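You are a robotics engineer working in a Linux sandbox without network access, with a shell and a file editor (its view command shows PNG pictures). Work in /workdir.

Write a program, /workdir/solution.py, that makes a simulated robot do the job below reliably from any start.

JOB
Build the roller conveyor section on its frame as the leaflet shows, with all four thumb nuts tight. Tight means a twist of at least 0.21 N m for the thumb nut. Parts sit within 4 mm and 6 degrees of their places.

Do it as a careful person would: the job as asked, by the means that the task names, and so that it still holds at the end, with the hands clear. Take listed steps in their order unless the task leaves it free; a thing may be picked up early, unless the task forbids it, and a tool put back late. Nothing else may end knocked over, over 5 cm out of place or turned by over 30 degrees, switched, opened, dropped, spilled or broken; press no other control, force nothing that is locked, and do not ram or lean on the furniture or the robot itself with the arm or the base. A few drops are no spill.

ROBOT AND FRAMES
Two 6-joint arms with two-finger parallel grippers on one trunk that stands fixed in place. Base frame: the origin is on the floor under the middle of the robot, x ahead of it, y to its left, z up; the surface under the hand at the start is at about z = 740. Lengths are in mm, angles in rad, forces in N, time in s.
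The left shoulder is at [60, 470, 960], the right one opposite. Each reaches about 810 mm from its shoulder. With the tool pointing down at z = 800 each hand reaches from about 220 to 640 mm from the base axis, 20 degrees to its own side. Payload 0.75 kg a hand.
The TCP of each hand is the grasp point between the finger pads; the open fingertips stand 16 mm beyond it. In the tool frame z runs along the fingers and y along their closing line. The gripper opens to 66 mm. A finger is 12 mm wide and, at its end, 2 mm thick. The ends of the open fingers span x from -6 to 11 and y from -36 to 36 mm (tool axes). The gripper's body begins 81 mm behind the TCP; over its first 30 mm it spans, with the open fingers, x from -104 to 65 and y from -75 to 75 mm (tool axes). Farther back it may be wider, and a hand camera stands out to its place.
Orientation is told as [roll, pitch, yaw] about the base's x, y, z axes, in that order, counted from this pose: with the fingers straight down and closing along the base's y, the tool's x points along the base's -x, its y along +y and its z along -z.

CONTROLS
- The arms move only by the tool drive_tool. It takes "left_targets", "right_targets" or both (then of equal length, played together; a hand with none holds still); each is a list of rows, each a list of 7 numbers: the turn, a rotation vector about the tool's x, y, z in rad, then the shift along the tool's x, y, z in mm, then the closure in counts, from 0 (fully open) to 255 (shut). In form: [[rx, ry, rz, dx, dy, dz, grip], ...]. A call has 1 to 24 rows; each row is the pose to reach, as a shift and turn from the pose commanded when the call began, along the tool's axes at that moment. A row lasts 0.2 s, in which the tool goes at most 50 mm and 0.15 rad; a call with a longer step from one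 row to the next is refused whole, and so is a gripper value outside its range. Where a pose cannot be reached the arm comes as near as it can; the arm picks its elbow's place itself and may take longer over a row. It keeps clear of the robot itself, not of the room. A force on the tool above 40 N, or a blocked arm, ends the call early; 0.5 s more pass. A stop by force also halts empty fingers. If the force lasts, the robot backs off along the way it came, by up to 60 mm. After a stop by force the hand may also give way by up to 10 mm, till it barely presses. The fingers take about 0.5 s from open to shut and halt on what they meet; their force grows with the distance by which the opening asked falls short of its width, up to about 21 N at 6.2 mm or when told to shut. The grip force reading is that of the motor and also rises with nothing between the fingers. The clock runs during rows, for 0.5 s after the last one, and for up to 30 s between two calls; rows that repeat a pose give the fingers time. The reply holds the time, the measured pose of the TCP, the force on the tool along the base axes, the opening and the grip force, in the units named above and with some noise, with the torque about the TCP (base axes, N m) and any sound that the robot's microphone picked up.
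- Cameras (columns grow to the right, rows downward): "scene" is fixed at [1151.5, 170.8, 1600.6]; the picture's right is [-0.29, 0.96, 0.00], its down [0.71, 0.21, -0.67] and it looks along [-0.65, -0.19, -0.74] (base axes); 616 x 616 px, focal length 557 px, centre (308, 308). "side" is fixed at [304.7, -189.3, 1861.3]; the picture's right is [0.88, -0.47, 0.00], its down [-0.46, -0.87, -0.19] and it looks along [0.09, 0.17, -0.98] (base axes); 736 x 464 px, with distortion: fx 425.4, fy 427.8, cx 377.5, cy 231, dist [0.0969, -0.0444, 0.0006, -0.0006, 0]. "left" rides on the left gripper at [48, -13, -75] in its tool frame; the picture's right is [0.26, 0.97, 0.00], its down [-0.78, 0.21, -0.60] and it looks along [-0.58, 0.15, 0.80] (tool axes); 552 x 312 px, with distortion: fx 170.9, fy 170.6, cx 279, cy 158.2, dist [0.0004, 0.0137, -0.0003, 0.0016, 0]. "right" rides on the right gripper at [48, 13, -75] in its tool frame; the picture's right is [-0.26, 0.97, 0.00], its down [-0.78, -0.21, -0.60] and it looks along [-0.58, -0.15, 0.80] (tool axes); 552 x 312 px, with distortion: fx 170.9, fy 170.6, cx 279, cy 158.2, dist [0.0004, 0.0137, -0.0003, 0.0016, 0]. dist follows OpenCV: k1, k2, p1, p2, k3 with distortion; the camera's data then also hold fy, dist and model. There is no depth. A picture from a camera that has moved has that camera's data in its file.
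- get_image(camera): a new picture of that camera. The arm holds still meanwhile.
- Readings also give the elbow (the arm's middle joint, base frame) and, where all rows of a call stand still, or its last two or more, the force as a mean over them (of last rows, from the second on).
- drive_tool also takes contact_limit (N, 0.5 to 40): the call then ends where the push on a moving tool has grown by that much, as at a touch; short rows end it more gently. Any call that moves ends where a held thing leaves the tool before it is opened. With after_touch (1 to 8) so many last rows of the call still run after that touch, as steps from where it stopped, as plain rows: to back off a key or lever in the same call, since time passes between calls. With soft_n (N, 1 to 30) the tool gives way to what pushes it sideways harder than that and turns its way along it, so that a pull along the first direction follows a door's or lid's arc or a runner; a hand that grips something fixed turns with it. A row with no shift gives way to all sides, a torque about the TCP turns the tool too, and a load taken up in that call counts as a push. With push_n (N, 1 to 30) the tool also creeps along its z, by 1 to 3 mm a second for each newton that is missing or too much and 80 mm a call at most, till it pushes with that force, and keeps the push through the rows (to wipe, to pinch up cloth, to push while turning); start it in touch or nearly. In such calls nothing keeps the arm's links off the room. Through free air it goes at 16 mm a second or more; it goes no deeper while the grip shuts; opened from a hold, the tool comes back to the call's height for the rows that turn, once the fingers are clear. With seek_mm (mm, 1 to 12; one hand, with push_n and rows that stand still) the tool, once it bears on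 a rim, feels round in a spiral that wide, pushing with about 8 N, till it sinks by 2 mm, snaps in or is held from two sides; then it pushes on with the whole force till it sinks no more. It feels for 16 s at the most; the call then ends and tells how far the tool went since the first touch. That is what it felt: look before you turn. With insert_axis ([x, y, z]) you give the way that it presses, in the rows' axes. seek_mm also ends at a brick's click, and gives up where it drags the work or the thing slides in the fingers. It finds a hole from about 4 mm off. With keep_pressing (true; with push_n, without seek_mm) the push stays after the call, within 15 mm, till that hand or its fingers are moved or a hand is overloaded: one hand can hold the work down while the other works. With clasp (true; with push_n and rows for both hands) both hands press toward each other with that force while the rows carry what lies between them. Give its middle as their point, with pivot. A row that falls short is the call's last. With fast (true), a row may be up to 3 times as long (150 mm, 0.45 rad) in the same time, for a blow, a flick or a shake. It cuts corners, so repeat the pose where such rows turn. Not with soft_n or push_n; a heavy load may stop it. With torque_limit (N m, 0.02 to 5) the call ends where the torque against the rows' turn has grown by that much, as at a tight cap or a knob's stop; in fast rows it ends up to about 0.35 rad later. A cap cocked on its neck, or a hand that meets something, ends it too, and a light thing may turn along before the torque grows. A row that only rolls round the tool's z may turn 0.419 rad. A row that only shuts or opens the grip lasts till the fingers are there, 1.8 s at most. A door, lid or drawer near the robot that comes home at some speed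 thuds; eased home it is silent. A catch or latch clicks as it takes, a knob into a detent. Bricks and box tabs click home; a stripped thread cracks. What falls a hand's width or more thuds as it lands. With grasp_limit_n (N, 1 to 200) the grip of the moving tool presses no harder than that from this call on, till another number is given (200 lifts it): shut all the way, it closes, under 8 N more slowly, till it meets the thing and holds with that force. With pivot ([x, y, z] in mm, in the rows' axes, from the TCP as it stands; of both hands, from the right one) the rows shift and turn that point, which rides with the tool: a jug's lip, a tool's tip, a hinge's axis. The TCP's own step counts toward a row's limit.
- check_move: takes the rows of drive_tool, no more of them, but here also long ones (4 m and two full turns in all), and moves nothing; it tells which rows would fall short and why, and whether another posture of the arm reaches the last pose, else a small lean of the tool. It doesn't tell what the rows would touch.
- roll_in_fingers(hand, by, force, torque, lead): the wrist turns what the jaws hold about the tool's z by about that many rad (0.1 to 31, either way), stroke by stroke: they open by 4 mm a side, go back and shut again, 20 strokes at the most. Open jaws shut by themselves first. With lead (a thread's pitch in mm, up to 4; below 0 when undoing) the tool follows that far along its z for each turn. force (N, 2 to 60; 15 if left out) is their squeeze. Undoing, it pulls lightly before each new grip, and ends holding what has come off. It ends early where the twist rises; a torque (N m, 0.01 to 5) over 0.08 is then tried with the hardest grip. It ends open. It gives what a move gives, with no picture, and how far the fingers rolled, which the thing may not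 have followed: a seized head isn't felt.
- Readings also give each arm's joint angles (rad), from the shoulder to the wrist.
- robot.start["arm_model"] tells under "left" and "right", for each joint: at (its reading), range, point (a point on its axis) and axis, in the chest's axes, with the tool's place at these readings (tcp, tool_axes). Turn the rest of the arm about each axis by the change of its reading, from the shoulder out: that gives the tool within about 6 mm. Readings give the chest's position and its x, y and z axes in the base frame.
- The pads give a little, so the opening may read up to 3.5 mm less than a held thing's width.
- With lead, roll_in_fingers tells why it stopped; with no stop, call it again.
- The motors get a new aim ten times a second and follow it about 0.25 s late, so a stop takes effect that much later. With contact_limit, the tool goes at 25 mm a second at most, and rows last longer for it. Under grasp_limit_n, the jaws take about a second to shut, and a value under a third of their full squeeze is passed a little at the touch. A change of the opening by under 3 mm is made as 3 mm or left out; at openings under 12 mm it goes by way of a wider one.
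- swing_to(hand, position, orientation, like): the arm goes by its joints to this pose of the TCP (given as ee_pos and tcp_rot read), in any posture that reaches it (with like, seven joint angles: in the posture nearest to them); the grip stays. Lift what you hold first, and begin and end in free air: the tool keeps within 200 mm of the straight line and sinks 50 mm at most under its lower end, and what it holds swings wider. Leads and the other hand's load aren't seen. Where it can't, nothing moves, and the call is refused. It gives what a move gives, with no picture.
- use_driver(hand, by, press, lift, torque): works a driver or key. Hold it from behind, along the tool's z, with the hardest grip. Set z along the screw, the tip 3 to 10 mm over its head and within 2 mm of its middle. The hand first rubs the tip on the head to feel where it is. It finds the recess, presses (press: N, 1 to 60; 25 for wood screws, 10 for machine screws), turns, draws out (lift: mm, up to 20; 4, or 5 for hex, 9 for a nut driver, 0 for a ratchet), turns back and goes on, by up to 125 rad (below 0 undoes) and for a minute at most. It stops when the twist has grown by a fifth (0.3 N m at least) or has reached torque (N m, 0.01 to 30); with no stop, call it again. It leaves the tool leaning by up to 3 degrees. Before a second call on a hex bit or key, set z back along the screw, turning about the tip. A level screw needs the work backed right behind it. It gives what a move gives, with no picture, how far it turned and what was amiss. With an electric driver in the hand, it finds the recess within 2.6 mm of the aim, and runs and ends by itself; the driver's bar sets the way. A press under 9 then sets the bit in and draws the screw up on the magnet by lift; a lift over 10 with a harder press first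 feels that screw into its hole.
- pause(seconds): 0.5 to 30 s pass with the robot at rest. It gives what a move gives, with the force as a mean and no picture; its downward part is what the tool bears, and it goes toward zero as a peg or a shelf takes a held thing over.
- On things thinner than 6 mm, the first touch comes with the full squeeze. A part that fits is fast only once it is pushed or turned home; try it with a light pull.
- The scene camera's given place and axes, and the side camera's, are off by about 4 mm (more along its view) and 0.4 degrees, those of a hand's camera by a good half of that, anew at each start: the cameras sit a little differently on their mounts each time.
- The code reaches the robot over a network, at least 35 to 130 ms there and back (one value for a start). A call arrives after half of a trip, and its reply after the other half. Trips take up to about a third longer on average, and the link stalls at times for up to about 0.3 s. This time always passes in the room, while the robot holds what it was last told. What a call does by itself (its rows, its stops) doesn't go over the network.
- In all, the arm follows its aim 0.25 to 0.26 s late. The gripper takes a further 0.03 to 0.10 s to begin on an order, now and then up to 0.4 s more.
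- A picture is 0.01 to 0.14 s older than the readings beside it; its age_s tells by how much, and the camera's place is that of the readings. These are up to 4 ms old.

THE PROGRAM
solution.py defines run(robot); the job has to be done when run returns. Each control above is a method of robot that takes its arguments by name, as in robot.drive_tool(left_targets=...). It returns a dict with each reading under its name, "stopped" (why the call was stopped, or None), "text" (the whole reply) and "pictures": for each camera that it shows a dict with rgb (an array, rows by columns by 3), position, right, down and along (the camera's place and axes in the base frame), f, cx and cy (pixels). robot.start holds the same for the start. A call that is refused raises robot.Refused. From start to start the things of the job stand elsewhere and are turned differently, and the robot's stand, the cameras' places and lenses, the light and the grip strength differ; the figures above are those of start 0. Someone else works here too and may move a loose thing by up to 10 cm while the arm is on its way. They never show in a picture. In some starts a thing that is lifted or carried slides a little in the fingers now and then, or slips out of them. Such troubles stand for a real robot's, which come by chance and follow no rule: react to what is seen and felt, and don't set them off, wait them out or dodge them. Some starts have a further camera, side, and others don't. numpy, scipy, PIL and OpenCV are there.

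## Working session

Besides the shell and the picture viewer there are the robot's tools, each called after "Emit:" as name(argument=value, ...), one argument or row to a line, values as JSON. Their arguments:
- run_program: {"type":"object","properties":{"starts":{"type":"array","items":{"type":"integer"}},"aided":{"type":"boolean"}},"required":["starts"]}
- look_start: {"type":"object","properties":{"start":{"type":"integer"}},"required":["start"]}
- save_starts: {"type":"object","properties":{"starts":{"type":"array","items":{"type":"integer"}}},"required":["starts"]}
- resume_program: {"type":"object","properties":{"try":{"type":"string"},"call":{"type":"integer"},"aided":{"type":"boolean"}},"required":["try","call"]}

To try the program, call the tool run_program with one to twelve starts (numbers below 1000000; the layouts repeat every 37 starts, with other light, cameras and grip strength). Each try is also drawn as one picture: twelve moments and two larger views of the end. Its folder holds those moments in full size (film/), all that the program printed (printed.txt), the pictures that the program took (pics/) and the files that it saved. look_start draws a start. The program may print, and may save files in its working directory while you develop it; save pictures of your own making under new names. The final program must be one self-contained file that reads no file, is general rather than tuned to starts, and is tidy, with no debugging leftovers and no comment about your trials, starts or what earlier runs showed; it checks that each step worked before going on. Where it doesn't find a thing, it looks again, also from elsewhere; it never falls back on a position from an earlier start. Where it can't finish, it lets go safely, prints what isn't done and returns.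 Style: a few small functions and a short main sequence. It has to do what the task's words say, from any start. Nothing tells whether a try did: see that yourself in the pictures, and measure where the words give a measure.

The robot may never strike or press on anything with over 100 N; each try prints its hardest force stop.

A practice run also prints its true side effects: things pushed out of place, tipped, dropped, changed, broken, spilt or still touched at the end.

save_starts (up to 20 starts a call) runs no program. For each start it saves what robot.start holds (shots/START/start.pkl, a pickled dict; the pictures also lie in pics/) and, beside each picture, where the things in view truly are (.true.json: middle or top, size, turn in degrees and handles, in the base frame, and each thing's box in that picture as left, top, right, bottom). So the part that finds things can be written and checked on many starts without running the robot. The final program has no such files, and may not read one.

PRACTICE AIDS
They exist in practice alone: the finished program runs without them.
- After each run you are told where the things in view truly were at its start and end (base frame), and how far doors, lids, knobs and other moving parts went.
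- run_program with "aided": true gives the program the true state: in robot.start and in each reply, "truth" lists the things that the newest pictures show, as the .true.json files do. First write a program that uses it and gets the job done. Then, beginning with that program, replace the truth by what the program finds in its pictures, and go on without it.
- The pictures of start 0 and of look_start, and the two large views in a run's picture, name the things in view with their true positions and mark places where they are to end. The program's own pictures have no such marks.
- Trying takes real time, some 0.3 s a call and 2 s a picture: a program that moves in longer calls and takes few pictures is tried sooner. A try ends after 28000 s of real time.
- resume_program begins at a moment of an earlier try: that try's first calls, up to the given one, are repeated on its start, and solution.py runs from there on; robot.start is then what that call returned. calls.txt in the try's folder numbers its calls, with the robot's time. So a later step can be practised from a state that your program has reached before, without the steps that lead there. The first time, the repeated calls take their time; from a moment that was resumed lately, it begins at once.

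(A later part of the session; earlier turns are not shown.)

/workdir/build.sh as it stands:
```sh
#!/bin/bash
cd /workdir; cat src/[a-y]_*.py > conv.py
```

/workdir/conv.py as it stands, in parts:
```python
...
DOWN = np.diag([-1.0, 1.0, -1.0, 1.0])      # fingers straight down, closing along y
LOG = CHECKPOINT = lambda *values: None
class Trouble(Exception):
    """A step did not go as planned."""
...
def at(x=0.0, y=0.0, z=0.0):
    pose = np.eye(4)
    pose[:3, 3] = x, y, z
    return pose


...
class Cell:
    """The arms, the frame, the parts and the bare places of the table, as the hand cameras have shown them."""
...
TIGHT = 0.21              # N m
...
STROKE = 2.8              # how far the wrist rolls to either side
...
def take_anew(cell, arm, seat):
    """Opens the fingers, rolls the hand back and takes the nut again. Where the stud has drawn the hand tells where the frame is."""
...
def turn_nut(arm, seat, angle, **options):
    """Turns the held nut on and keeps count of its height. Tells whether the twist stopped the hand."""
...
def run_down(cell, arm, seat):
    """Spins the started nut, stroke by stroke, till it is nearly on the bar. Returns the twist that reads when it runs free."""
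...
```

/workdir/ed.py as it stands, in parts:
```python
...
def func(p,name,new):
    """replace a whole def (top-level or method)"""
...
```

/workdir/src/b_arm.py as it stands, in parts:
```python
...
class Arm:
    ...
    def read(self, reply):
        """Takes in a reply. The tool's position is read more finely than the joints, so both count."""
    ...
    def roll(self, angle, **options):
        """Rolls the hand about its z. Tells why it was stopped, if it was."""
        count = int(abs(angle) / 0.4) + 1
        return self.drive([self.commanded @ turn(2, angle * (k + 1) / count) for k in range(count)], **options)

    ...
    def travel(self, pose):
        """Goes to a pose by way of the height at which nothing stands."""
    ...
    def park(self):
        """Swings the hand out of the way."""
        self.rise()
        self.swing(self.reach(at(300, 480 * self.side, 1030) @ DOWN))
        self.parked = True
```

```bash
cd /workdir; grep -n -v TRUTH runs/047_start46/log.txt | awk -F: '{print}' | sed -n '1,400p' | grep -n -e '^[0-9]*:3[0-9][0-9] ' | cut -c1-220
```

```text
51:53:304 slip? (0.73 41) (0.71 40) [-0.   1.2 -0.1  0.1  0.1  0.5] [-0.  -0.9  0.4 -0.2  0.3  1.3]
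52:54:304 held False (0.97 28) [0.  0.6 0.2 0.1 0.  2. ] [0.8 0.3 0.1 0.6 0.1 0.2]
53:55:305 line [-0.  -0.1 31. ] 1.67
54:56:306 lower 15.00 [-0.7  0.4 14.6]
55:57:307 lower 5.00 [-0.7  0.   4.5]
56:58:308 lower -5.00 [ 0.1 -0.4  3.7]
57:59:309 seek [-1.8  0.8  2. ]
58:60:317 seated steel roller 0.92 [ 0.  -0.1  1.1 -1.1  0.4 -0.9] [385.7  35.2]
59:61:317 FIT brake roller [   0. -115.] left 8.4 -14.00 [4.  0.  6.1]
60:62:320 sight brake roller 0.84 [-0.  -0.   0.  -0.   0.5 -0.4]
61:63:323 still brake roller 1.00 [-0.  -0.  -0.   0.5 -0.1  0.2]
62:64:334 slip? (0.65 53) (0.65 52) [ 0.  -1.   0.1 -0.3 -0.1 -0.6] [-0.   1.2 -0.1 -0.4 -0.1 -1.5]
63:65:334 held True (0.98 40) [ 0.  -0.9 -0.1 -0.7 -0.1 -1.7] [0.8 0.3 0.1 0.4 0.1 0.3]
64:66:338 line [-0.2  0.7 31. ] 0.70
65:67:339 lower 15.00 [ 0.6  1.2 15.2]
66:68:340 lower 5.00 [-0.6  0.2  5.9]
67:69:341 lower -5.00 [-0.  -0.9  4.2]
68:70:342 STOP drive_tool stopped in row 2 (left hand): the force on the tool passed its limit at 40 N (the readings
69:71:342 seek [-0.  -0.6  4.2]
70:72:345 STOP drive_tool stopped in row 2 (left hand): the force on the tool passed its limit at 40 N (the readings
71:73:345 TROUBLE the left arm was stopped: stopped in row 2 (left hand): the force on the tool passed its limit at 40 N (the readings are from after the stop); the commanded pose is now the measured one
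72:74:353 slip? (0.56 10) (0.56 10) [-0.   1.6 -0.1 -1.2 -0.1 -0.4] [ 0.  -4.3  0.2 -0.7  0.2 -6.7]
73:75:353 held False (0.67 28) [-0.   1.3 -0.1 -2.1  0.2 -1.6] [0.8 0.7 0.1 0.6 0.1 0.7]
74:76:367 seated steel roller 0.90 [-0.   0.2 -0.1  0.5 -0.4  0.5] [385.6  35.2]
75:77:367 seated steel roller 0.80 [0.  0.1 0.7 0.8 1.8 0.6] [385.6  35.2]
76:78:367 seated steel roller 0.90 [ 0.  -0.4 -0.1 -1.2 -0.1 -0.7] [385.6  35.2]
77:79:367 seated steel roller 0.79 [-0.   0.3 -0.   0.5  0.   0.2] [385.6  35.2]
78:80:388 FIT brake roller [   0. -115.] left 8.2 14.00 [3.  0.  6.1]
79:81:392 sight brake roller 0.78 [-0.  -0.   0.  -0.3 -0.3 -0.2]
80:82:395 still brake roller 0.98 [ 0.  -0.   0.1  0.3  0.   0. ]
```

```bash
cd /workdir; awk '$1>=330 && $1<=350' runs/047_start46/forces.txt | cut -c1-200; echo; awk '$1>=485 && $1<=510' runs/047_start49/forces.txt | cut -c1-200; awk '$1>=480 && $1<=515' runs/047_start49/log.txt | cut -c1-200
```

```text
330 drive l 5 p [379. -70. 841.] F [-12.  20.  -1.] M [0.3 0.2 0.1] w 29.0 q [ 1.09  0.99  0.72 -0.18  1.2  -1.97]
331 drive l 3 p [382. -77. 826.] F [-12.  25.  -1.] M [-0.1  0.  -0. ] w 29.0 q [ 1.09  1.05  0.65 -0.18  1.21 -1.96]
332 drive r 13 p [ 346. -269.  939.] F [ 2. -1.  5.] M [-0.1  0.2  0.2] w 65.9 q [ 0.33 -0.08  2.19  0.67  0.9  -1.04]
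335 drive l 3 p [380. -75. 812.] F [ 14. -26.  -5.] M [0.3 0.2 0.1] w 29.0 q [ 1.1   1.04  0.72 -0.21  1.14 -1.94]
336 drive l 2 p [381. -76. 814.] F [-11.  23.  -1.] M [-0.3 -0.2 -0.1] w 29.0 q [ 1.1   1.04  0.71 -0.21  1.15 -1.94]
337 drive l 2 p [380. -76. 815.] F [-2.  4. -7.] M [-0.3 -0.2 -0. ] w 29.0 q [ 1.1   1.04  0.7  -0.2   1.16 -1.94]
338 drive l 2 p [381. -76. 816.] F [  5. -11.  -5.] M [0.1 0.1 0. ] w 29.0 q [ 1.1   1.04  0.7  -0.2   1.16 -1.94]
339 drive l 7 p [382. -75. 800.] F [-0. -3.  3.] M [0.3 0.2 0. ] w 29.0 q [ 1.1   1.06  0.72 -0.21  1.12 -1.93]
340 drive l 5 p [380. -76. 791.] F [ 2. -5.  2.] M [ 0.3  0.1 -0. ] w 29.0 q [ 1.1   1.07  0.74 -0.21  1.09 -1.93]
341 drive l 5 p [381. -77. 789.] F [-16.  30.  10.] M [-0.  0. -0.] w 29.0 q [ 1.1   1.08  0.73 -0.21  1.09 -1.93]
342 drive l 2 p [381. -77. 789.] F [-7. 14. -0.] M [-0.4 -0.2 -0. ] w 29.0 q [ 1.1   1.08  0.72 -0.21  1.1  -1.93]
343 drive l 8 p [379. -74. 798.] F [ 16. -29. -20.] M [-0.5 -0.3 -0.1] w 29.0 q [ 1.1   1.08  0.7  -0.21  1.16 -1.94]
344 swing r 0 p [ 302. -480. 1020.] F [ 2.  1. -6.] M [ 0.1 -0.3 -0. ] w 65.9 q [-0.02 -0.36  2.08 -0.03  1.45 -0.02]
345 drive l 7 p [379. -73. 803.] F [-12.  21.  -0.] M [-0.2 -0.2 -0. ] w 29.0 q [ 1.1   1.07  0.69 -0.21  1.17 -1.95]
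346 drive l 8 p [369. -59. 923.] F [ 3. -5. -7.] M [-0.2 -0.2 -0. ] w 29.0 q [ 1.1   0.84  0.74 -0.2   1.32 -1.97]
347 swing l 0 p [369. -58. 916.] F [-4.  9. -2.] M [-0.2 -0.2 -0.1] w 29.0 q [ 1.1   0.86  0.73 -0.2   1.33 -1.97]
348 drive l 24 p [399. 288. 916.] F [12. -8. -4.] M [-0.1 -0.3 -0.1] w 29.0 q [ 0.62  0.28  1.73 -0.25  1.3  -0.86]
349 drive l 1 p [398. 288. 915.] F [11. -9. -4.] M [-0.1 -0.3 -0.1] w 29.0 q [ 0.62  0.27  1.73 -0.25  1.3  -0.86]
350 drive l 7 p [399. 288. 805.] F [ 2. -1.  3.] M [0.2 0.3 0.1] w 29.0 q [ 0.61  0.48  1.84 -0.28  1.   -0.76]

485 drive r 3 p [ 470. -275.  760.] F [ 0.  0. -1.] M [ 0.  -0.2  0. ] w 29.2 q [0.43 0.73 1.51 0.03 1.03 0.38]
486 drive r 6 p [ 469. -276.  797.] F [ 1.  0. -8.] M [ 0.1 -0.3  0. ] w 29.2 q [0.43 0.65 1.51 0.03 1.11 0.39]
487 drive r 7 p [ 468. -276.  913.] F [-1. -0. -8.] M [ 0.2 -0.2 -0. ] w 29.2 q [0.43 0.48 1.39 0.02 1.41 0.4 ]
488 drive r 21 p [461. -54. 910.] F [-17. -17.  -5.] M [ 0.2 -0.2  0. ] w 29.2 q [0.78 0.86 0.72 0.06 1.5  2.31]
489 drive r 4 p [467. -48. 868.] F [-15. -15.  -2.] M [-0.2  0.1  0. ] w 29.2 q [0.78 0.92 0.74 0.06 1.42 2.3 ]
490 drive r 3 p [472. -43. 855.] F [-10. -10.  -0.] M [-0.2  0.2  0. ] w 29.2 q [0.78 0.96 0.7  0.06 1.41 2.3 ]
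491 drive l 12 p [430. 139. 963.] F [-10.   6.  -1.] M [ 0.1  0.1 -0.1] w 65.9 q [ 0.54  0.3   1.62  0.61  0.97 -0.78]
494 drive r 3 p [470. -45. 838.] F [2. 2. 3.] M [-0.2  0.2  0. ] w 29.2 q [0.78 0.98 0.73 0.06 1.38 2.3 ]
495 drive r 2 p [472. -43. 840.] F [-17. -17.  -2.] M [-0. -0.  0.] w 29.2 q [0.78 0.98 0.72 0.06 1.38 2.3 ]
496 drive r 2 p [472. -42. 843.] F [ 4.  4. -6.] M [ 0.2 -0.3 -0. ] w 29.2 q [0.78 0.98 0.71 0.06 1.38 2.3 ]
497 drive r 2 p [471. -46. 837.] F [-2. -2. -3.] M [ 0.2 -0.3  0. ] w 29.2 q [0.78 0.98 0.73 0.06 1.38 2.3 ]
498 drive r 2 p [471. -42. 841.] F [-17. -18.  -2.] M [ 0.2 -0.2 -0. ] w 29.2 q [0.78 0.98 0.72 0.06 1.38 2.3 ]
499 drive r 6 p [471. -44. 823.] F [4. 4. 2.] M [-0.2  0.3  0. ] w 29.2 q [0.78 1.   0.74 0.06 1.34 2.3 ]
500 drive r 4 p [471. -43. 813.] F [4. 4. 2.] M [-0.2  0.2 -0. ] w 29.2 q [0.78 1.01 0.75 0.06 1.32 2.3 ]
501 drive r 5 p [472. -42. 811.] F [ 1.  0. 14.] M [-0.4  0.5  0. ] w 29.2 q [0.78 1.01 0.76 0.06 1.3  2.29]
502 drive r 2 p [473. -41. 811.] F [5. 4. 5.] M [ 0.2 -0.4  0. ] w 29.2 q [0.78 1.04 0.7  0.06 1.35 2.3 ]
503 drive r 9 p [476. -38. 863.] F [-2. -1. -8.] M [ 0.2 -0.2 -0. ] w 29.2 q [0.79 0.99 0.62 0.05 1.45 2.31]
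504 swing l 0 p [ 304.  478. 1025.] F [10. -1.  2.] M [-0.1 -0.2 -0. ] w 65.9 q [-0.03 -0.36  2.05 -0.    1.47 -0.09]
505 drive r 4 p [465. -52. 928.] F [16. 16. -0.] M [ 0.2 -0.2  0. ] w 29.2 q [0.78 0.82 0.73 0.05 1.48 2.31]
506 swing r 0 p [463. -53. 922.] F [-7. -6. -2.] M [ 0.2 -0.2  0. ] w 29.2 q [0.78 0.83 0.74 0.05 1.48 2.31]
507 drive r 24 p [ 288. -115.  952.] F [ 6. 11. -0.] M [-0.2  0.2 -0.1] w 29.2 q [ 1.07  0.07  1.9  -0.19  0.86  1.25]
508 drive r 4 p [ 254. -119.  958.] F [ 6. 11. -1.] M [-0.3  0.2 -0.1] w 29.2 q [ 1.15 -0.02  1.99 -0.23  0.82  1.12]
510 drive r 24 p [449. -62. 915.] F [-14. -15.  -5.] M [ 0.1 -0.2  0. ] w 29.2 q [0.8  0.75 0.9  0.04 1.41 2.21]
480 still guide bar 0.98 [ 0.   0.  -0.  -0.5 -0.  -0.3]
493 slip? (1.00 95) (1.00 95) [-0.1 -0.5 -0.2 -0.4  0.3  0.4] [ 0.   0.   0.  -0.1 -0.   0.1]
493 held False (0.96 67) [-0.  -0.   0.  -0.8 -0.  -0.4] [0.6 0.1 0.  0.5 0.1 0.3]
498 line [-0.4  0.6 32.9] 0.72
499 lower 18.00 [-0.3 -1.  14.8]
500 lower 6.50 [-0.5 -0.4  5.4]
501 lower -5.00 [0.7 0.6 3.6]
502 STOP drive_tool stopped in row 2 (right hand): the force on the tool passed its limit at 40 N (the reading
502 seek [1.  1.  3.3]
```

```bash
cd /workdir; awk '$1>=815 && $1<=975' runs/047_start46/log.txt | cut -c1-260; awk '$1>=850 && $1<=922' runs/047_start46/forces.txt | cut -c1-200
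```

```text
824 slip? (0.57 36) (0.54 34) [-0.1 -1.4 -0.   0.3  0.5 -0.3] [ 0.1  3.   0.   0.6 -0.5 -0.6]
824 held True (0.58 36) [-0.  -0.  -0.   0.2  0.7 -0.2] [0.1 0.1 0.1 0.6 0.1 0.8]
825 line [ 0.1  0.1 17.2] 0.74
826 touch [-5.  -2.2] [-3.7 -4.8  7.6]
827 touch [5.  2.2] [6.4 1.8 9. ]
827 gauged [-0.  -0.  -0.  -0.7  0.6  0.8] [ 0.4 -0.9] [ 1.3 -1.5]
828 touch [-1.3  1.5] [0.9 1.5 7.1]
829 catch [0.9 1.5 7.1] [ 0.6 -0.6  4.4]
835 stroke 5.29 0.08 29.00 [-0.4  0.   4.6]
841 stroke 4.18 0.04 28.60 [-0.4  0.1  3.1]
847 stroke 3.06 0.07 28.40 [0.4 0.1 3. ]
856 stroke 1.95 0.07 29.00 [-0.6  0.2  1.5]
861 stroke 0.84 0.06 28.30 [-0.3  0.1  1.1]
866 stroke 0.20 0.01 28.40 [-0.3  0.3  0.8]
918 TRUTH guide bar [471. -43. 796.] -89.00 0
918 TRUTH thumb nut [291.  64. 812.] -83.00 0
919 TRUTH thumb nut [ 473. -152.  812.] -163.00 0
919 tighten [ 0.   -0.03  0.   -0.03 -0.01  0.01  0.02 -0.07  0.03 -0.05 -0.03  0.   -0.02 -0.01  0.01  0.01 -0.03 -0.04 -0.    0.01  0.01  0.02 -0.02  0.    0.01  0.01  0.02 -0.04
919 TROUBLE a thumb nut does not get tight
920 TRUTH steel roller [381.  41. 780.] -89.00 90
920 TRUTH steel roller [377.  91. 780.] 91.00 90
929 seated steel roller 0.00 [-0.  0.  0.  0. -0. -0.] [381.  -45.2]
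929 seated steel roller 0.67 [-0.   0.6  0.1  0.9 -0.   0.3] [381.  -45.2]
929 seated steel roller 0.00 [-0.  0.  0.  0. -0. -0.] [381.  -45.2]
929 seated steel roller 0.84 [ 0.   0.7 -0.3  0.8 -0.1  0.1] [381.  -45.2]
929 seated thumb nut 0.89 [-0.1  0.4  0.   0.6  0.4 -0.6] [381.  -45.2]
929 seated thumb nut 0.86 [-0.   0.1 -0.   0.3  0.4  0.4] [381.  -45.2]
929 seated thumb nut 0.00 [-0.  0.  0.  0. -0. -0.] [381.  -45.2]
929 seated guide bar 1.00 [-0.5 -0.   0.1 -0.   0.   0.3] [381.  -45.2]
929 seated thumb nut 0.63 [ 0.3 -0.1  0.   0.1 -0.8  0.1] [381.  -45.2]
929 seated brake roller 0.48 [ 0.   0.  -0.   0.  -0.3  0.3] [381.  -45.2]
929 seated brake roller 0.89 [ 0.   0.  -0.7 -0.4 -1.4 -0.3] [381.  -45.2]
929 seated guide bar 0.98 [-0.1  0.3 -0.1  0.  -0.5  0.3] [381.  -45.2]
929 seated end stop 0.84 [-0.3 -0.3  0.2 -1.  -0.3 -0.1] [381.  -45.2]
931 seated steel roller 1.00 [ 0.  -0.1 -0.1  0.3 -0.3  0.7] [381.1 -45.2]
931 seated steel roller 1.00 [ 0.  -0.2 -0.4 -1.6 -0.1 -0.3] [381.1 -45.2]
931 seated thumb nut 0.42 [-0.   0.   0.  -0.4 -0.7  0.9] [381.1 -45.2]
952 FIT thumb nut [ 89. 110.] left 5.2 0.00 [ 0.   0.  11.5]
956 sight thumb nut 0.69 [ 0.   0.  -0.  -0.1  0.1  0. ]
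959 still thumb nut 0.62 [-0.  -0.  -0.  -0.1  0.3  0.1]
965 tighten [0.   0.3  0.31 0.39 0.36] 0.00 1.03
971 seated thumb nut 0.86 [ 0.  -0.1 -0.   0.1  0.2  0.4] [380.9 -45. ]
850 drive l 15 p [473.  66. 828.] F [ 5. -5.  1.] M [0.2 0.2 0. ] w 42.4 q [ 0.78  0.98  0.75 -0.03  1.41  2.78]
851 drive l 2 p [472.  66. 828.] F [ 11. -11.   2.] M [0.3 0.2 0. ] w 42.4 q [ 0.78  0.98  0.76 -0.03  1.41  2.78]
852 drive l 2 p [472.  67. 823.] F [-1.  1.  2.] M [-0.1  0.   0. ] w 42.4 q [ 0.78  0.98  0.77 -0.03  1.4   2.78]
853 drive l 2 p [472.  68. 824.] F [-7.  6.  1.] M [0.1 0.2 0. ] w 42.4 q [ 0.78  0.99  0.76 -0.03  1.41  2.78]
854 drive l 2 p [471.  67. 825.] F [  9. -10.  -4.] M [-0.1 -0.2 -0. ] w 42.4 q [ 0.78  0.98  0.76 -0.02  1.41  2.78]
855 drive l 3 p [472.  67. 825.] F [11. -9.  0.] M [ 0.2  0.3 -0. ] w 29.0 q [ 0.78  0.98  0.76 -0.03  1.41  2.78]
856 drive l 14 p [471.  67. 824.] F [-1.  1.  0.] M [0.  0.2 0.1] w 29.0 q [ 0.78  0.99  0.76 -0.03  1.41 -2.81]
857 drive l 2 p [472.  67. 824.] F [ 10. -12.   1.] M [0.3 0.3 0. ] w 29.0 q [ 0.78  0.99  0.76 -0.03  1.41 -2.81]
858 drive l 3 p [472.  67. 824.] F [  9. -10.  -0.] M [0.2 0.2 0. ] w 42.0 q [ 0.78  0.98  0.76 -0.03  1.4  -2.81]
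859 drive l 15 p [471.  67. 824.] F [ 1. -1. -2.] M [ 0. -0. -0.] w 42.0 q [ 0.78  0.98  0.76 -0.03  1.41  2.79]
860 drive l 3 p [472.  67. 824.] F [ 11. -11.   0.] M [0.2 0.3 0.1] w 28.7 q [ 0.78  0.98  0.76 -0.03  1.41  2.79]
861 drive l 14 p [471.  67. 824.] F [ 2. -3. -0.] M [ 0.1 -0.   0.1] w 28.3 q [ 0.78  0.98  0.76 -0.03  1.41 -2.81]
862 drive l 2 p [471.  67. 824.] F [ 5. -5. -0.] M [0.2 0.2 0. ] w 28.3 q [ 0.78  0.98  0.76 -0.03  1.41 -2.81]
863 drive l 3 p [472.  67. 824.] F [10. -9.  0.] M [0.1 0.2 0. ] w 42.2 q [ 0.78  0.98  0.76 -0.03  1.4  -2.81]
864 drive l 15 p [471.  67. 824.] F [ 3. -3. -1.] M [ 0. -0.  0.] w 42.2 q [ 0.78  0.98  0.76 -0.02  1.4   2.79]
865 drive l 3 p [471.  67. 824.] F [ 5. -5.  0.] M [0.1 0.3 0.1] w 28.6 q [ 0.78  0.98  0.76 -0.03  1.4   2.8 ]
866 drive l 9 p [471.  68. 824.] F [ 3. -3.  0.] M [0.3 0.1 0. ] w 28.4 q [ 0.78  0.98  0.76 -0.03  1.41 -0.41]
867 drive l 1 p [471.  68. 823.] F [-9. 10. -2.] M [-0.2 -0.4  0. ] w 28.4 q [ 0.78  0.98  0.76 -0.03  1.41 -0.61]
868 drive l 1 p [471.  68. 823.] F [-12.  12.  -2.] M [-0.2 -0.4  0. ] w 28.4 q [ 0.78  0.98  0.76 -0.03  1.41 -0.82]
869 drive l 1 p [471.  68. 823.] F [-11.  10.  -1.] M [-0.2 -0.4  0. ] w 28.4 q [ 0.78  0.98  0.76 -0.03  1.41 -1.01]
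870 drive l 1 p [471.  68. 823.] F [-8.  9. -1.] M [-0.2 -0.3  0. ] w 28.4 q [ 0.78  0.99  0.76 -0.03  1.41 -1.21]
871 drive l 1 p [471.  68. 823.] F [-10.  12.  -1.] M [-0.1 -0.3  0.1] w 28.4 q [ 0.78  0.99  0.76 -0.03  1.41 -1.41]
872 drive l 1 p [471.  68. 823.] F [ 2. -0.  0.] M [0.2 0.2 0.1] w 28.4 q [ 0.78  0.99  0.76 -0.03  1.41 -1.61]
873 drive l 1 p [471.  68. 823.] F [-12.  12.  -3.] M [-0.1 -0.4 -0. ] w 28.4 q [ 0.78  0.99  0.76 -0.03  1.41 -1.79]
874 drive l 1 p [471.  68. 823.] F [ 0. -0.  1.] M [0.2 0.1 0.1] w 28.4 q [ 0.78  0.99  0.76 -0.03  1.41 -2.  ]
875 drive l 1 p [471.  68. 823.] F [-8.  9. -1.] M [-0.  -0.4  0. ] w 28.4 q [ 0.78  0.99  0.76 -0.03  1.41 -2.18]
876 drive l 1 p [471.  67. 823.] F [-18.  19.  -4.] M [-0.2 -0.4  0. ] w 28.4 q [ 0.78  0.99  0.76 -0.03  1.41 -2.38]
877 drive l 1 p [472.  67. 823.] F [ 13. -13.   1.] M [0.3 0.2 0.1] w 28.4 q [ 0.78  0.99  0.76 -0.03  1.41 -2.58]
878 drive l 1 p [472.  67. 823.] F [ 12. -12.   3.] M [0.3 0.2 0. ] w 28.4 q [ 0.78  0.99  0.76 -0.03  1.41 -2.78]
879 drive l 2 p [472.  67. 823.] F [ 13. -13.   1.] M [0.3 0.2 0. ] w 28.4 q [ 0.78  0.99  0.76 -0.03  1.41 -2.78]
880 drive l 3 p [472.  68. 823.] F [ 11. -10.   1.] M [0.2 0.3 0. ] w 42.4 q [ 0.78  0.99  0.76 -0.03  1.41 -2.78]
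881 drive l 14 p [472.  67. 824.] F [ 7. -6.  0.] M [0.  0.1 0. ] w 42.4 q [ 0.78  0.99  0.76 -0.03  1.41  2.79]
882 drive l 3 p [472.  67. 824.] F [ 11. -12.   0.] M [0.2 0.4 0.1] w 29.0 q [ 0.78  0.99  0.76 -0.03  1.41  2.8 ]
883 drive l 1 p [471.  67. 824.] F [ 6. -6.  1.] M [ 0.  -0.1  0. ] w 29.0 q [ 0.78  0.99  0.76 -0.03  1.41  2.6 ]
884 drive l 1 p [471.  67. 824.] F [-4.  4. -0.] M [-0.   0.   0.1] w 29.0 q [ 0.78  0.99  0.76 -0.03  1.41  2.4 ]
885 drive l 1 p [471.  67. 824.] F [-9.  8. -0.] M [ 0.  -0.2  0.1] w 29.0 q [ 0.78  0.99  0.76 -0.03  1.41  2.2 ]
886 drive l 1 p [471.  67. 824.] F [ 2. -2. -0.] M [0.2 0.1 0. ] w 29.0 q [ 0.78  0.99  0.76 -0.03  1.41  2.01]
887 drive l 1 p [471.  67. 824.] F [ 4. -4.  0.] M [0. 0. 0.] w 29.0 q [ 0.78  0.99  0.76 -0.03  1.41  1.81]
888 drive l 1 p [471.  67. 824.] F [ 6. -8. -0.] M [0.  0.  0.1] w 29.0 q [ 0.78  0.99  0.76 -0.03  1.41  1.61]
889 drive l 1 p [471.  67. 824.] F [ 9. -9.  2.] M [0.2 0.1 0.1] w 29.0 q [ 0.78  0.99  0.76 -0.03  1.41  1.42]
890 drive l 1 p [471.  67. 824.] F [ 3. -4.  1.] M [-0.2 -0.2  0.1] w 29.0 q [ 0.78  0.99  0.76 -0.03  1.41  1.21]
891 drive l 1 p [471.  67. 824.] F [ 5. -5.  0.] M [-0.2 -0.2  0.1] w 29.0 q [ 0.78  0.99  0.76 -0.03  1.41  1.02]
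892 drive l 1 p [471.  67. 824.] F [ 5. -6.  0.] M [-0. -0.  0.] w 29.0 q [ 0.78  0.99  0.76 -0.03  1.41  0.82]
893 drive l 1 p [471.  68. 824.] F [ 12. -13.   2.] M [0.3 0.2 0.1] w 29.0 q [ 0.78  0.98  0.76 -0.03  1.41  0.62]
894 drive l 1 p [471.  68. 824.] F [-7.  6. -1.] M [-0.2 -0.2  0.1] w 29.0 q [ 0.78  0.99  0.76 -0.03  1.41  0.43]
895 drive l 1 p [471.  68. 824.] F [-10.  11.  -0.] M [-0.1 -0.1  0.1] w 29.0 q [ 0.78  0.99  0.76 -0.03  1.41  0.23]
896 drive l 1 p [471.  68. 824.] F [-13.  14.  -1.] M [-0.2 -0.2  0.1] w 29.0 q [ 0.78  0.99  0.76 -0.03  1.41  0.04]
897 drive l 1 p [471.  68. 824.] F [ 3. -4.  1.] M [0.3 0.2 0. ] w 29.0 q [ 0.78  0.99  0.76 -0.03  1.41 -0.15]
898 drive l 1 p [471.  68. 824.] F [ 2. -1. -0.] M [0.2 0.1 0.1] w 29.0 q [ 0.78  0.99  0.76 -0.03  1.41 -0.35]
899 drive l 1 p [471.  68. 824.] F [ 4. -3. -0.] M [0.2 0.1 0.1] w 29.0 q [ 0.78  0.99  0.76 -0.03  1.41 -0.54]
900 drive l 1 p [471.  68. 824.] F [ 5. -5.  1.] M [0.2 0.1 0.1] w 29.0 q [ 0.78  0.99  0.76 -0.03  1.41 -0.72]
901 drive l 1 p [471.  68. 824.] F [-18.  17.  -3.] M [-0.2 -0.4  0. ] w 29.0 q [ 0.78  0.99  0.76 -0.03  1.41 -0.91]
902 drive l 1 p [471.  68. 824.] F [ 1. -1. -1.] M [0.2 0.3 0. ] w 29.0 q [ 0.78  0.99  0.76 -0.03  1.41 -1.11]
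903 drive l 1 p [472.  68. 824.] F [-18.  18.  -3.] M [-0.2 -0.4  0. ] w 29.0 q [ 0.78  0.99  0.76 -0.03  1.41 -1.31]
904 drive l 1 p [472.  68. 824.] F [-18.  17.  -4.] M [-0.2 -0.4  0.2] w 29.0 q [ 0.78  0.99  0.76 -0.03  1.41 -1.5 ]
905 drive l 1 p [472.  68. 824.] F [ 2. -2.  0.] M [0.2 0.2 0.3] w 29.2 q [ 0.78  0.99  0.76 -0.03  1.41 -1.62]
906 drive l 1 p [472.  68. 824.] F [-0.  1. -1.] M [0.1 0.2 0.1] w 28.7 q [ 0.78  0.99  0.76 -0.03  1.41 -1.7 ]
907 drive l 1 p [472.  68. 824.] F [-10.   9.  -0.] M [-0.2 -0.3  0.2] w 28.3 q [ 0.78  0.99  0.75 -0.03  1.41 -1.85]
908 drive l 1 p [472.  68. 824.] F [ 14. -14.   2.] M [0.2 0.3 0.4] w 28.3 q [ 0.78  0.99  0.76 -0.03  1.41 -1.92]
909 drive l 1 p [473.  68. 824.] F [ 10. -10.   1.] M [0.2 0.3 0.4] w 28.3 q [ 0.78  0.99  0.76 -0.03  1.41 -1.96]
910 drive l 1 p [473.  68. 824.] F [-1.  1.  1.] M [-0.2 -0.2  0.3] w 28.3 q [ 0.78  0.99  0.76 -0.04  1.41 -2.  ]
911 drive l 1 p [473.  68. 824.] F [-10.   9.  -2.] M [-0.  -0.2  0.4] w 28.3 q [ 0.78  0.99  0.76 -0.04  1.41 -2.04]
912 drive l 1 p [474.  68. 825.] F [-9.  9. -2.] M [ 0.1 -0.   0.3] w 28.6 q [ 0.78  0.99  0.75 -0.04  1.41 -2.08]
913 drive l 1 p [474.  68. 825.] F [-10.  10.  -2.] M [ 0.1 -0.1  0.4] w 28.6 q [ 0.78  0.99  0.75 -0.03  1.41 -2.13]
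914 drive l 1 p [474.  68. 825.] F [ 5. -4. -0.] M [0.3 0.2 0.4] w 28.7 q [ 0.78  0.99  0.75 -0.03  1.41 -2.16]
915 drive l 1 p [475.  68. 824.] F [ 7. -4.  0.] M [0.3 0.2 0.2] w 28.3 q [ 0.78  0.99  0.75 -0.03  1.41 -2.22]
916 drive l 1 p [476.  68. 825.] F [ 14. -12.   0.] M [0.2 0.2 0.2] w 27.8 q [ 0.78  0.99  0.75 -0.03  1.4  -2.31]
917 drive l 1 p [477.  68. 825.] F [ 4. -3. -1.] M [ 0.2 -0.1  0.3] w 27.7 q [ 0.78  0.99  0.75 -0.04  1.4  -2.4 ]
918 drive l 1 p [476.  68. 825.] F [-6.  8. -3.] M [-0.3 -0.3  0.4] w 27.8 q [ 0.78  0.99  0.75 -0.03  1.4  -2.44]
919 drive l 1 p [477.  68. 825.] F [ 9. -7.  0.] M [ 0.3 -0.   0.2] w 27.4 q [ 0.78  0.99  0.75 -0.03  1.4  -2.49]
920 drive l 2 p [476.  68. 825.] F [ 10. -11.   0.] M [0.3 0.3 0. ] w 27.2 q [ 0.78  0.99  0.75 -0.03  1.4  -2.49]
921 drive l 3 p [476.  67. 824.] F [ 7. -7.  0.] M [ 0.1  0.1 -0. ] w 39.2 q [ 0.78  0.99  0.76 -0.03  1.4  -2.49]
922 drive l 6 p [474.  69. 864.] F [-1.  2. -7.] M [-0.2 -0.3  0. ] w 39.2 q [ 0.78  0.93  0.73 -0.03  1.48 -2.49]
```

```bash
cd /workdir; awk '$1>=655 && $1<=760' runs/047_start53/log.txt | grep -v seated | cut -c1-260; awk '$1>=660 && $1<=700' runs/047_start53/forces.txt | cut -c1-200
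```

```text
655 stroke 3.06 0.08 29.10 [-1.  -0.6  2.3]
661 stroke 1.95 0.11 28.10 [-0.3 -0.1  1.9]
666 stroke 0.84 0.09 28.70 [-0.2 -0.2  1.3]
671 stroke 0.20 0.02 29.10 [0.4 0.1 0.7]
685 TRUTH brake roller [ 427. -204.  780.] 90.00 90
685 TRUTH steel roller [427.  46. 780.] -90.00 90
685 TRUTH end stop [ 428. -241.  791.] -90.00 0
685 TRUTH guide bar [515. -89. 796.] 90.00 0
685 TRUTH thumb nut [ 338. -199.  812.] 38.00 0
686 TRUTH steel roller [ 428. -154.  780.] -90.00 90
686 TRUTH brake roller [ 427. -104.  780.] -90.00 90
686 TRUTH conveyor frame [426. -89. 777.] -90.00 0
689 TRUTH end stop [ 425. -241.  791.] -90.00 0
689 TRUTH guide bar [337. -88. 796.] 90.00 0
690 TRUTH steel roller [425. -56. 780.] 89.00 90
690 TRUTH steel roller [425.  -5. 780.] -91.00 90
690 TRUTH brake roller [ 423. -206.  780.] 89.00 90
690 TRUTH guide bar [513. -91. 796.] 89.00 0
690 TRUTH thumb nut [ 334. -199.  812.] 37.00 0
690 TROUBLE the hand was disturbed as it turned a thumb nut
723 FIT thumb nut [  89. -110.] right 3.5 0.00 [ 0.   0.  11.5]
726 sight thumb nut 0.74 [ 0.   0.  -0.  -0.1 -0.2  0. ]
729 still thumb nut 0.62 [ 0.   0.   0.   0.2 -0.1 -0. ]
736 tighten [ 0.  12.2  7.8  0.2  0.4  0.4] 0.00 -0.50
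742 FIT thumb nut [-89. 110.] left 2.2 0.00 [ 0.   0.  11.5]
746 sight thumb nut 0.74 [-0.   0.   0.   0.1 -0.1 -0.1]
749 still thumb nut 0.62 [-0.   0.   0.  -0.3  0.3 -0.1]
760 slip? (0.51 32) (0.55 34) [ 0.1 -1.6  0.   0.7  0.1 -0.4] [-0.   3.6 -0.  -0.1 -0.2  0.9]
760 held False (0.51 32) [ 0.   0.  -0.   0.7 -0.2 -0.1] [0.1 0.1 0.1 0.6 0.2 0.8]
660 drive r 3 p [ 519. -194.  825.] F [8. 7. 0.] M [-0.2 -0.  -0. ] w 28.3 q [ 0.56  0.77  1.18 -0.04  1.16 -2.79]
661 drive r 14 p [ 519. -194.  824.] F [-1. -1. -2.] M [ 0.1 -0.5  0.1] w 28.1 q [ 0.55  0.76  1.19 -0.04  1.16  2.8 ]
662 drive r 2 p [ 519. -194.  824.] F [1. 1. 0.] M [-0.2 -0.2 -0. ] w 28.1 q [ 0.55  0.76  1.19 -0.04  1.16  2.8 ]
663 drive r 3 p [ 519. -194.  824.] F [ 0.  1. -2.] M [ 0.1 -0.2 -0. ] w 42.2 q [ 0.55  0.76  1.19 -0.03  1.16  2.8 ]
664 drive r 14 p [ 518. -194.  824.] F [-5. -3. -1.] M [ 0.  -0.1  0. ] w 42.2 q [ 0.55  0.76  1.19 -0.04  1.16 -2.79]
665 drive r 3 p [ 518. -194.  825.] F [-10.  -7.  -2.] M [ 0.1 -0.4  0.1] w 28.7 q [ 0.55  0.76  1.19 -0.03  1.16 -2.79]
666 drive r 14 p [ 519. -194.  824.] F [ 9.  4. -0.] M [-0.2 -0.1  0.1] w 28.7 q [ 0.56  0.76  1.19 -0.04  1.15  2.79]
667 drive r 2 p [ 519. -194.  824.] F [-3. -2.  1.] M [ 0.  -0.3  0. ] w 28.7 q [ 0.56  0.76  1.19 -0.04  1.15  2.8 ]
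668 drive r 3 p [ 519. -194.  824.] F [-2. -2. -1.] M [ 0.  -0.2  0. ] w 41.6 q [ 0.56  0.76  1.19 -0.04  1.15  2.8 ]
669 drive r 14 p [ 518. -194.  824.] F [ 3.  2. -2.] M [ 0.1 -0.2  0. ] w 41.6 q [ 0.56  0.76  1.19 -0.03  1.15 -2.79]
670 drive r 3 p [ 518. -194.  824.] F [-4. -3.  1.] M [ 0.1 -0.4  0.1] w 29.1 q [ 0.55  0.76  1.19 -0.03  1.15 -2.79]
671 drive r 9 p [ 519. -194.  823.] F [5. 2. 0.] M [ 0.  -0.1  0. ] w 29.1 q [ 0.56  0.76  1.19 -0.04  1.15  0.42]
672 drive r 1 p [ 519. -194.  823.] F [ 8.  4. -0.] M [-0.3  0.2  0. ] w 29.1 q [ 0.55  0.76  1.19 -0.04  1.15  0.62]
673 drive r 1 p [ 519. -194.  823.] F [3. 1. 1.] M [-0.  -0.1  0. ] w 29.1 q [ 0.55  0.76  1.19 -0.04  1.15  0.82]
674 drive r 1 p [ 519. -194.  823.] F [9. 5. 0.] M [-0.1  0.   0. ] w 29.1 q [ 0.55  0.76  1.19 -0.04  1.15  1.02]
675 drive r 1 p [ 519. -194.  823.] F [11.  6.  1.] M [-0.2  0.1  0. ] w 29.1 q [ 0.55  0.76  1.2  -0.04  1.15  1.22]
676 drive r 1 p [ 519. -194.  823.] F [11.  7. -0.] M [-0.1  0.1  0.1] w 29.1 q [ 0.55  0.76  1.2  -0.04  1.15  1.41]
677 drive r 1 p [ 519. -194.  823.] F [6. 2. 0.] M [ 0.2 -0.2  0.2] w 29.1 q [ 0.55  0.76  1.2  -0.04  1.15  1.6 ]
678 drive r 1 p [ 518. -194.  823.] F [5. 3. 1.] M [-0.1 -0.   0.1] w 28.9 q [ 0.56  0.76  1.2  -0.04  1.15  1.74]
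679 drive r 1 p [ 518. -192.  823.] F [-3. -2.  0.] M [-0.  -0.1  0.3] w 28.3 q [ 0.56  0.76  1.2  -0.03  1.15  1.91]
680 drive r 1 p [ 518. -192.  823.] F [-2. -2.  0.] M [ 0.2 -0.1  0.3] w 28.1 q [ 0.56  0.76  1.2  -0.03  1.15  1.97]
681 drive r 1 p [ 518. -192.  824.] F [-3. -2.  0.] M [ 0.1 -0.1  0.3] w 28.3 q [ 0.56  0.76  1.2  -0.03  1.15  2.05]
682 drive r 1 p [ 518. -192.  823.] F [ 6.  4. -0.] M [-0.1  0.3  0.3] w 28.3 q [ 0.56  0.76  1.19 -0.03  1.14  2.1 ]
683 drive r 1 p [ 518. -191.  823.] F [-1. -2.  0.] M [0.  0.2 0.3] w 28.5 q [ 0.56  0.76  1.19 -0.03  1.14  2.16]
684 drive r 1 p [ 518. -191.  824.] F [ 3.  3. -0.] M [-0.1  0.3  0.2] w 28.3 q [ 0.56  0.76  1.19 -0.03  1.14  2.21]
685 drive r 1 p [ 517. -191.  824.] F [-6. -3. -1.] M [ 0.2 -0.2  0.2] w 27.9 q [ 0.56  0.76  1.19 -0.03  1.15  2.3 ]
686 drive r 1 p [ 517. -190.  824.] F [-0.  0. -2.] M [-0.1  0.4  0.3] w 27.4 q [ 0.56  0.76  1.19 -0.03  1.15  2.39]
687 drive r 1 p [ 518. -190.  824.] F [12.  8.  0.] M [-0.2  0.3  0.3] w 27.4 q [ 0.56  0.76  1.19 -0.03  1.14  2.44]
688 drive r 1 p [ 518. -189.  824.] F [4. 3. 0.] M [-0.   0.3  0.1] w 27.0 q [ 0.56  0.76  1.19 -0.03  1.14  2.51]
689 drive r 1 p [ 519. -189.  824.] F [2. 2. 0.] M [-0.  -0.1  0.1] w 25.8 q [ 0.56  0.76  1.19 -0.03  1.14  2.68]
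690 drive r 1 p [ 520. -189.  825.] F [ 7.  5. -0.] M [-0.1  0.2  0.2] w 24.3 q [ 0.56  0.76  1.19 -0.03  1.14  2.83]
691 drive r 2 p [ 520. -189.  825.] F [-2.  0.  1.] M [ 0.  -0.1  0. ] w 24.3 q [ 0.56  0.76  1.19 -0.03  1.14  2.84]
692 drive r 3 p [ 520. -189.  825.] F [ 4.  3. -2.] M [ 0.  -0.1  0. ] w 36.3 q [ 0.56  0.76  1.19 -0.03  1.14  2.84]
693 drive r 6 p [ 519. -189.  865.] F [ 2.  1. -6.] M [ 0.2 -0.2  0. ] w 36.3 q [ 0.56  0.71  1.15 -0.03  1.23  2.84]
694 swing l 0 p [ 295.  479. 1026.] F [0. 0. 1.] M [-0.  0. -0.] w 65.9 q [-0.05 -0.38  2.07  0.01  1.49  0.02]
695 drive r 4 p [ 518. -187.  916.] F [-0. -2. -6.] M [ 0.2 -0.2  0. ] w 36.3 q [ 0.56  0.66  1.05 -0.03  1.37  2.84]
696 swing r 0 p [ 307. -480. 1024.] F [10.  1.  2.] M [ 0.  -0.3  0. ] w 36.3 q [-0.01 -0.37  2.07 -0.04  1.43 -0.01]
697 drive l 16 p [ 258.  123. 1054.] F [-3.  6. -2.] M [ 0.3  0.1 -0.1] w 65.9 q [ 0.99 -0.17  1.86  0.14  0.97  0.85]
699 drive l 10 p [297. -14. 956.] F [-5. 13. -2.] M [-0.1  0.  -0. ] w 65.9 q [ 1.18  0.43  1.37 -0.19  1.    1.21]
```

```bash
cd /workdir; cat > stat1.py <<'E'
import glob,re,sys,collections
rows=collections.defaultdict(list)
for d in sorted(glob.glob('runs/0*')):
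    if int(d.split('/')[1][:3])<int(sys.argv[1]): continue
    try: L=open(d+'/log.txt').read().split('\n')
    except: continue
    kind=None;cur=None
    for l in L:
        w=l.split()
        if len(w)<2: continue
        if w[1]=='FIT': kind=w[3] if w[2] in('steel','brake') else w[2]
        if w[1]=='held': held=w[2]
        if w[1]=='line' and kind!='thumb': cur=dict(d=d[5:],n=w[0],kind=kind,elbow=float(w[-1]),held=held); rows[kind].append(cur)
        if w[1] in('lower','seek') and cur is not None:
            v=[float(x) for x in re.findall(r'-?\d+\.\d*',l[l.index('['):])]
            cur[w[1]]=v; 
            if w[1]=='lower': cur['h']=float(w[2])
        if w[1]=='STOP' and cur is not None and 'seated' not in cur: cur['stop']=l[40:100]
        if w[1]=='seated' and cur is not None and 'seated' not in cur: cur['seated']=l.split('seated')[1][:60]
import numpy as np
for k,R in rows.items():
    z=np.array([r['lower'][2] for r in R if r.get('h')==-5])
    print(k,len(R),'z pct',np.percentile(z,[0,10,50,90,97,100]).round(1))
    for r in R:
        if 'seek' in r: print('   ',r['d'],r['n'],r['elbow'],r['held'],r['h'],r['lower'],r['seek'],'STOP' if 'stop' in r and 'force' in r['stop'] else '')
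E
python3 stat1.py 30
```

```text
Traceback (most recent call last):
  File "/workdir/stat1.py", line 15, in <module>
    v=[float(x) for x in re.findall(r'-?\d+\.\d*',l[l.index('['):])]
                                                    ~~~~~~~^^^^^
ValueError: substring not found
```

```bash
cd /workdir; sed -i "s/if w\[1\] in('lower','seek') and cur is not None:/if w[1] in('lower','seek') and cur is not None and '[' in l:/" stat1.py; python3 stat1.py 30
```

```text
roller 101 z pct [-4.5 -1.5 -0.7  0.4  3.4  6.2]
    047_start46 305 1.67 False -5.0 [0.1, -0.4, 3.7] [-1.8, 0.8, 2.0] 
    047_start46 338 0.7 True -5.0 [-0.0, -0.9, 4.2] [-0.0, -0.6, 4.2] STOP
    047_start54 199 0.88 True -5.0 [2.1, -1.1, 6.2] [1.9, -0.3, -1.4] 
end 21 z pct [-1.4 -1.3 -0.9 -0.6  3.4  5.6]
    047_start49 370 1.17 True -5.0 [-0.1, 2.7, 5.6] [-1.0, -1.3, 4.7] 
guide 33 z pct [-1.7 -1.1 -0.5  0.1  2.1  3.6]
    047_start49 498 0.72 False -5.0 [0.7, 0.6, 3.6] [1.0, 1.0, 3.3] STOP
```

```bash
cd /workdir; cat ed.py; python3 - <<'E'
from ed import *
func('k_fit.py','tighten','''def is_tight(twists):
    """Single readings are noisy and a weak grip slips early, so the more readings agree, the less margin is asked."""
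    return any(sum(twists[-count:]) / count > margin * TIGHT for count, margin in ((3, 1.6), (5, 1.4), (8, 1.2)))


def tighten(cell, arm, seat):
    """Runs the held nut down, then turns it on by ever smaller steps till the twist is well over what is asked."""
    nut, idle, twists = arm.held, run_down(cell, arm, seat), [0.0]
    while not is_tight(twists):
        if len(twists) > 90:
            raise Trouble('a thumb nut does not get tight')
        if arm.wrist > STROKE - 0.1 or arm.width < nut.size[1] - 3:
            take_anew(cell, arm, seat)
        turn_nut(arm, seat, np.clip(0.6 * (1.6 * TIGHT - twists[-1]), 0.04, 0.2))
        twists.append(arm.twist - idle)
    LOG('tighten', ' '.join('%.2f' % twist for twist in twists), '|', idle, arm.wrist, arm.width)
    nut.seat, nut.needs_turning = seat, False
''')
E
./build.sh; grep -n -A22 'def is_tight' conv.py; for d in runs/047*; do grep -A2 tighten $d/log.txt | grep -v -e TRU -e seated -e '^--' -e FIT | tr -d '\n' | sed 's/[0-9]* tighten/\n/g' | tr -s ' ' | cut -c1-300; done
```

```text
def sub(p,*pairs):
    p='/workdir/src/'+p; s=open(p).read()
    for a,b in pairs:
        assert s.count(a)==1,(p,a,s.count(a)); s=s.replace(a,b)
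    open(p,'w').write(s)
def func(p,name,new):
    """replace a whole def (top-level or method)"""
    import re
    p='/workdir/src/'+p; L=open(p).read().split('\n')
    i=[k for k,l in enumerate(L) if re.match(r'\s*def %s\('%name,l)]; assert len(i)==1,(name,i); i=i[0]
    ind=len(L[i])-len(L[i].lstrip()); j=i+1
    while j<len(L) and (not L[j].strip() or len(L[j])-len(L[j].lstrip())>ind): j+=1
    while not L[j-1].strip(): j-=1
    if not new:
        while j<len(L)-1 and not L[j].strip(): j+=1
    L[i:j]=new.strip('\n').split('\n') if new else []
    open(p,'w').write('\n'.join(L))
1599:def is_tight(twists):
1600-    """Single readings are noisy and a weak grip slips early, so the more readings agree, the less margin is asked."""
1601-    return any(sum(twists[-count:]) / count > margin * TIGHT for count, margin in ((3, 1.6), (5, 1.4), (8, 1.2)))
1602-
1603-
1604-def tighten(cell, arm, seat):
1605-    """Runs the held nut down, then turns it on by ever smaller steps till the twist is well over what is asked."""
1606-    nut, idle, twists = arm.held, run_down(cell, arm, seat), [0.0]
1607-    while not is_tight(twists):
1608-        if len(twists) > 90:
1609-            raise Trouble('a thumb nut does not get tight')
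1610-        if arm.wrist > STROKE - 0.1 or arm.width < nut.size[1] - 3:
1611-            take_anew(cell, arm, seat)
1612-        turn_nut(arm, seat, np.clip(0.6 * (1.6 * TIGHT - twists[-1]), 0.04, 0.2))
1613-        twists.append(arm.twist - idle)
1614-    LOG('tighten', ' '.join('%.2f' % twist for twist in twists), '|', idle, arm.wrist, arm.width)
1615-    nut.seat, nut.needs_turning = seat, False
1616-
1617-
1618-def put_in_frame(cell, arm, seat):
1619-    """Puts the held part into its seat; where it catches, lifts it and lines it up anew."""
1620-    part = arm.held
1621-    part.bound_for = at(z=STARTED * part.needs_turning) @ seat

 [0. 0.13 0.12 0.06 0.01 0.11 0.11 0.18 0.18 0.24 0.21 0.28 0.4 0.44] 0.00 1.
 [ 0. -0.02 -0. -0.02 -0.04 0.11 0.18 0.26 0.32 0.32 0.39] 0.04 1.
 [0. 0.07 0.09 0.05 0.05 0.06 0.16 0.2 0.26 0.24 0.3 0.3 0.39 0.34] 0.00 1.
 [ 0. -0.03 0. -0.03 -0.01 0.01 0.02 -0.07 0.03 -0.05 -0.03 0. -0.02 -0.01 0.01 0.01 -0.03 -0.04 -0. 0.01 0.01 0.02 -0.02 0. 0.01 0.01 0.02 -0.04 0.03 0.04 0.01 -0.03 -0.03 0.01 0.14 0.21 0.07 0.2 0.28 0.29 0.29 0.3 0.27 0.32 0.28 0.18 0.17 0.28 0.31 0.12] 0.06 2.49919 TROUBLE a thumb nut does not g
 [0. 0.3 0.31 0.39 0.36] 0.00 1.03988 slide [499.2 -1. ] [0. 0. 0.6 8.1 2.8 0. ] (33.00 33.20)

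 [0. 0.07 0.06 0.03 0.06 0.16 0.16 0.22 0.27 0.31 0.34 0.4 ] 0.03 1.
 [ 0. 0.04 -0.01 -0. 0.02 0.09 0.17 0.25 0.3 0.35 0.36] 0.05 1.
 [0. 0.08 0.1 0.1 0.09 0.05 0.06 0.19 0.23 0.3 0.32 0.44] 0.00 1.
 [0. 0.07 0.02 0.03 0.03 0.05 0.15 0.22 0.3 0.37 0.39] 0.02 1.76843 slide [500.4 51.5] [0. 0. 1.1 5.6 4.4 0. ] (32.80 33.10)

 [0. 0.1 0.07 0.1 0.09 0.09 0.13 0.2 0.24 0.21 0.32 0.3 0.35 0.39] 0.01 1.
 [ 0. 0.05 0.04 0.03 -0.01 0.09 0.11 0.27 0.35 0.35 0.38] 0.05 1.
 [0. 0.07 0.05 0.01 0.07 0. 0.15 0.17 0.26 0.31 0.34 0.38] 0.04 1.83746 slide [385. 0.] [0. 0. 0.7 1.9 3. 0. ] (32.90 32.90)
 [ 0. 0.01 -0.03 0.04 0.05 0.12 0.16 0.32 0.31 0.32 0.38] 0.03 1.70850 slide [551.2 1.9] [0. 0. 0.2 8.2 0.3 0. ] (33.10 32.90)

 [ 0. -0. -0.01 -0.02 0. 0.05 0.2 0.26 0.33 0.35 0.4 ] 0.07 1.
 [0. 0.05 0.03 0.04 0.02 0.05 0.2 0.2 0.29 0.31 0.32 0.32 0.38] 0.02 1.
 [ 0. 0. 0.02 -0.02 0.05 -0.01 0. 0.17 0.21 0.23 0.21 0.3 0.38 0.38] 0.06 2.
 [ 0. 0.04 0.01 -0. 0. 0.03 0.09 0.29 0.31 0.34 0.4 ] 0.03 1.82850 slide [552.8 99.9] [0. 0. 1.2 6.7 0.9 0. ] (33.10 33.10)

 [ 0. -0.01 -0.07 -0.01 -0.07 -0.03 -0.02 0.05 0.05 0.1 0.16 0.13 0.34 0.33 0.35] 0.04 2.
 [ 0. 12.2 7.8 0.2 0.4 0.4] 0.00 -0.
 [0. 0.06 0.02 0.05 0.01 0.08 0.14 0.23 0.28 0.27 0.34 0.39 0.35] 0.04 1.
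 [ 0. -0.02 0.01 0.02 -0.01 0.06 0.2 0.3 0.28 0.31 0.34 0.34 0.32] 0.04 1.86961 slide [602.5 98.1] [0. 0. 0.5 8.7 1.1 0. ] (32.90 33.10)

 [ 0. -0. -0.04 0. 0.02 0.05 0.17 0.27 0.37 0.37] 0.06 1.
 [ 0. 0. 0.06 -0. 0.06 0.04 0.13 0.24 0.28 0.26 0.27 0.34 0.36 0.41] 0.04 1.
 [ 0. 0. -0.02 -0. 0.03 0.1 0.12 0.24 0.16 0.27 0.3 0.4 0.45] 0.03 1.
 [0. 0.05 0.03 0.02 0.02 0.11 0.14 0.27 0.28 0.35 0.34 0.48] 0.02 1.75846 slide [554. 7.1] [0. 0. 0.3 6.3 1.8 0. ] (33.00 33.00)
```

```bash
cd /workdir; cat > solution.py <<'E'
import sys
sys.path.insert(0,'/workdir')
from hooks import *
def run(robot):
    cell=Cell(robot)
    for arm in cell.arms: arm.park()
    for arm in cell.arms:
      for x,y in((300,-100*-arm.side*-1+200*arm.side),(470,100*arm.side)):
        arm.travel(at(x,y,900)@DOWN)
        arm.roll(-2.8-arm.wrist); a=[]
        for k in range(12):
            arm.roll(0.2); a.append(arm.twist)
        b=[]
        for k in range(10):
            arm.roll(0.04); b.append(arm.twist)
        print(arm.name,x,y,'0.2: %.3f+-%.3f'%(np.mean(a),np.std(a)),np.round(a,2),'0.04: %.3f+-%.3f'%(np.mean(b),np.std(b)))
      arm.park()
E
```

```text
(no output)
```

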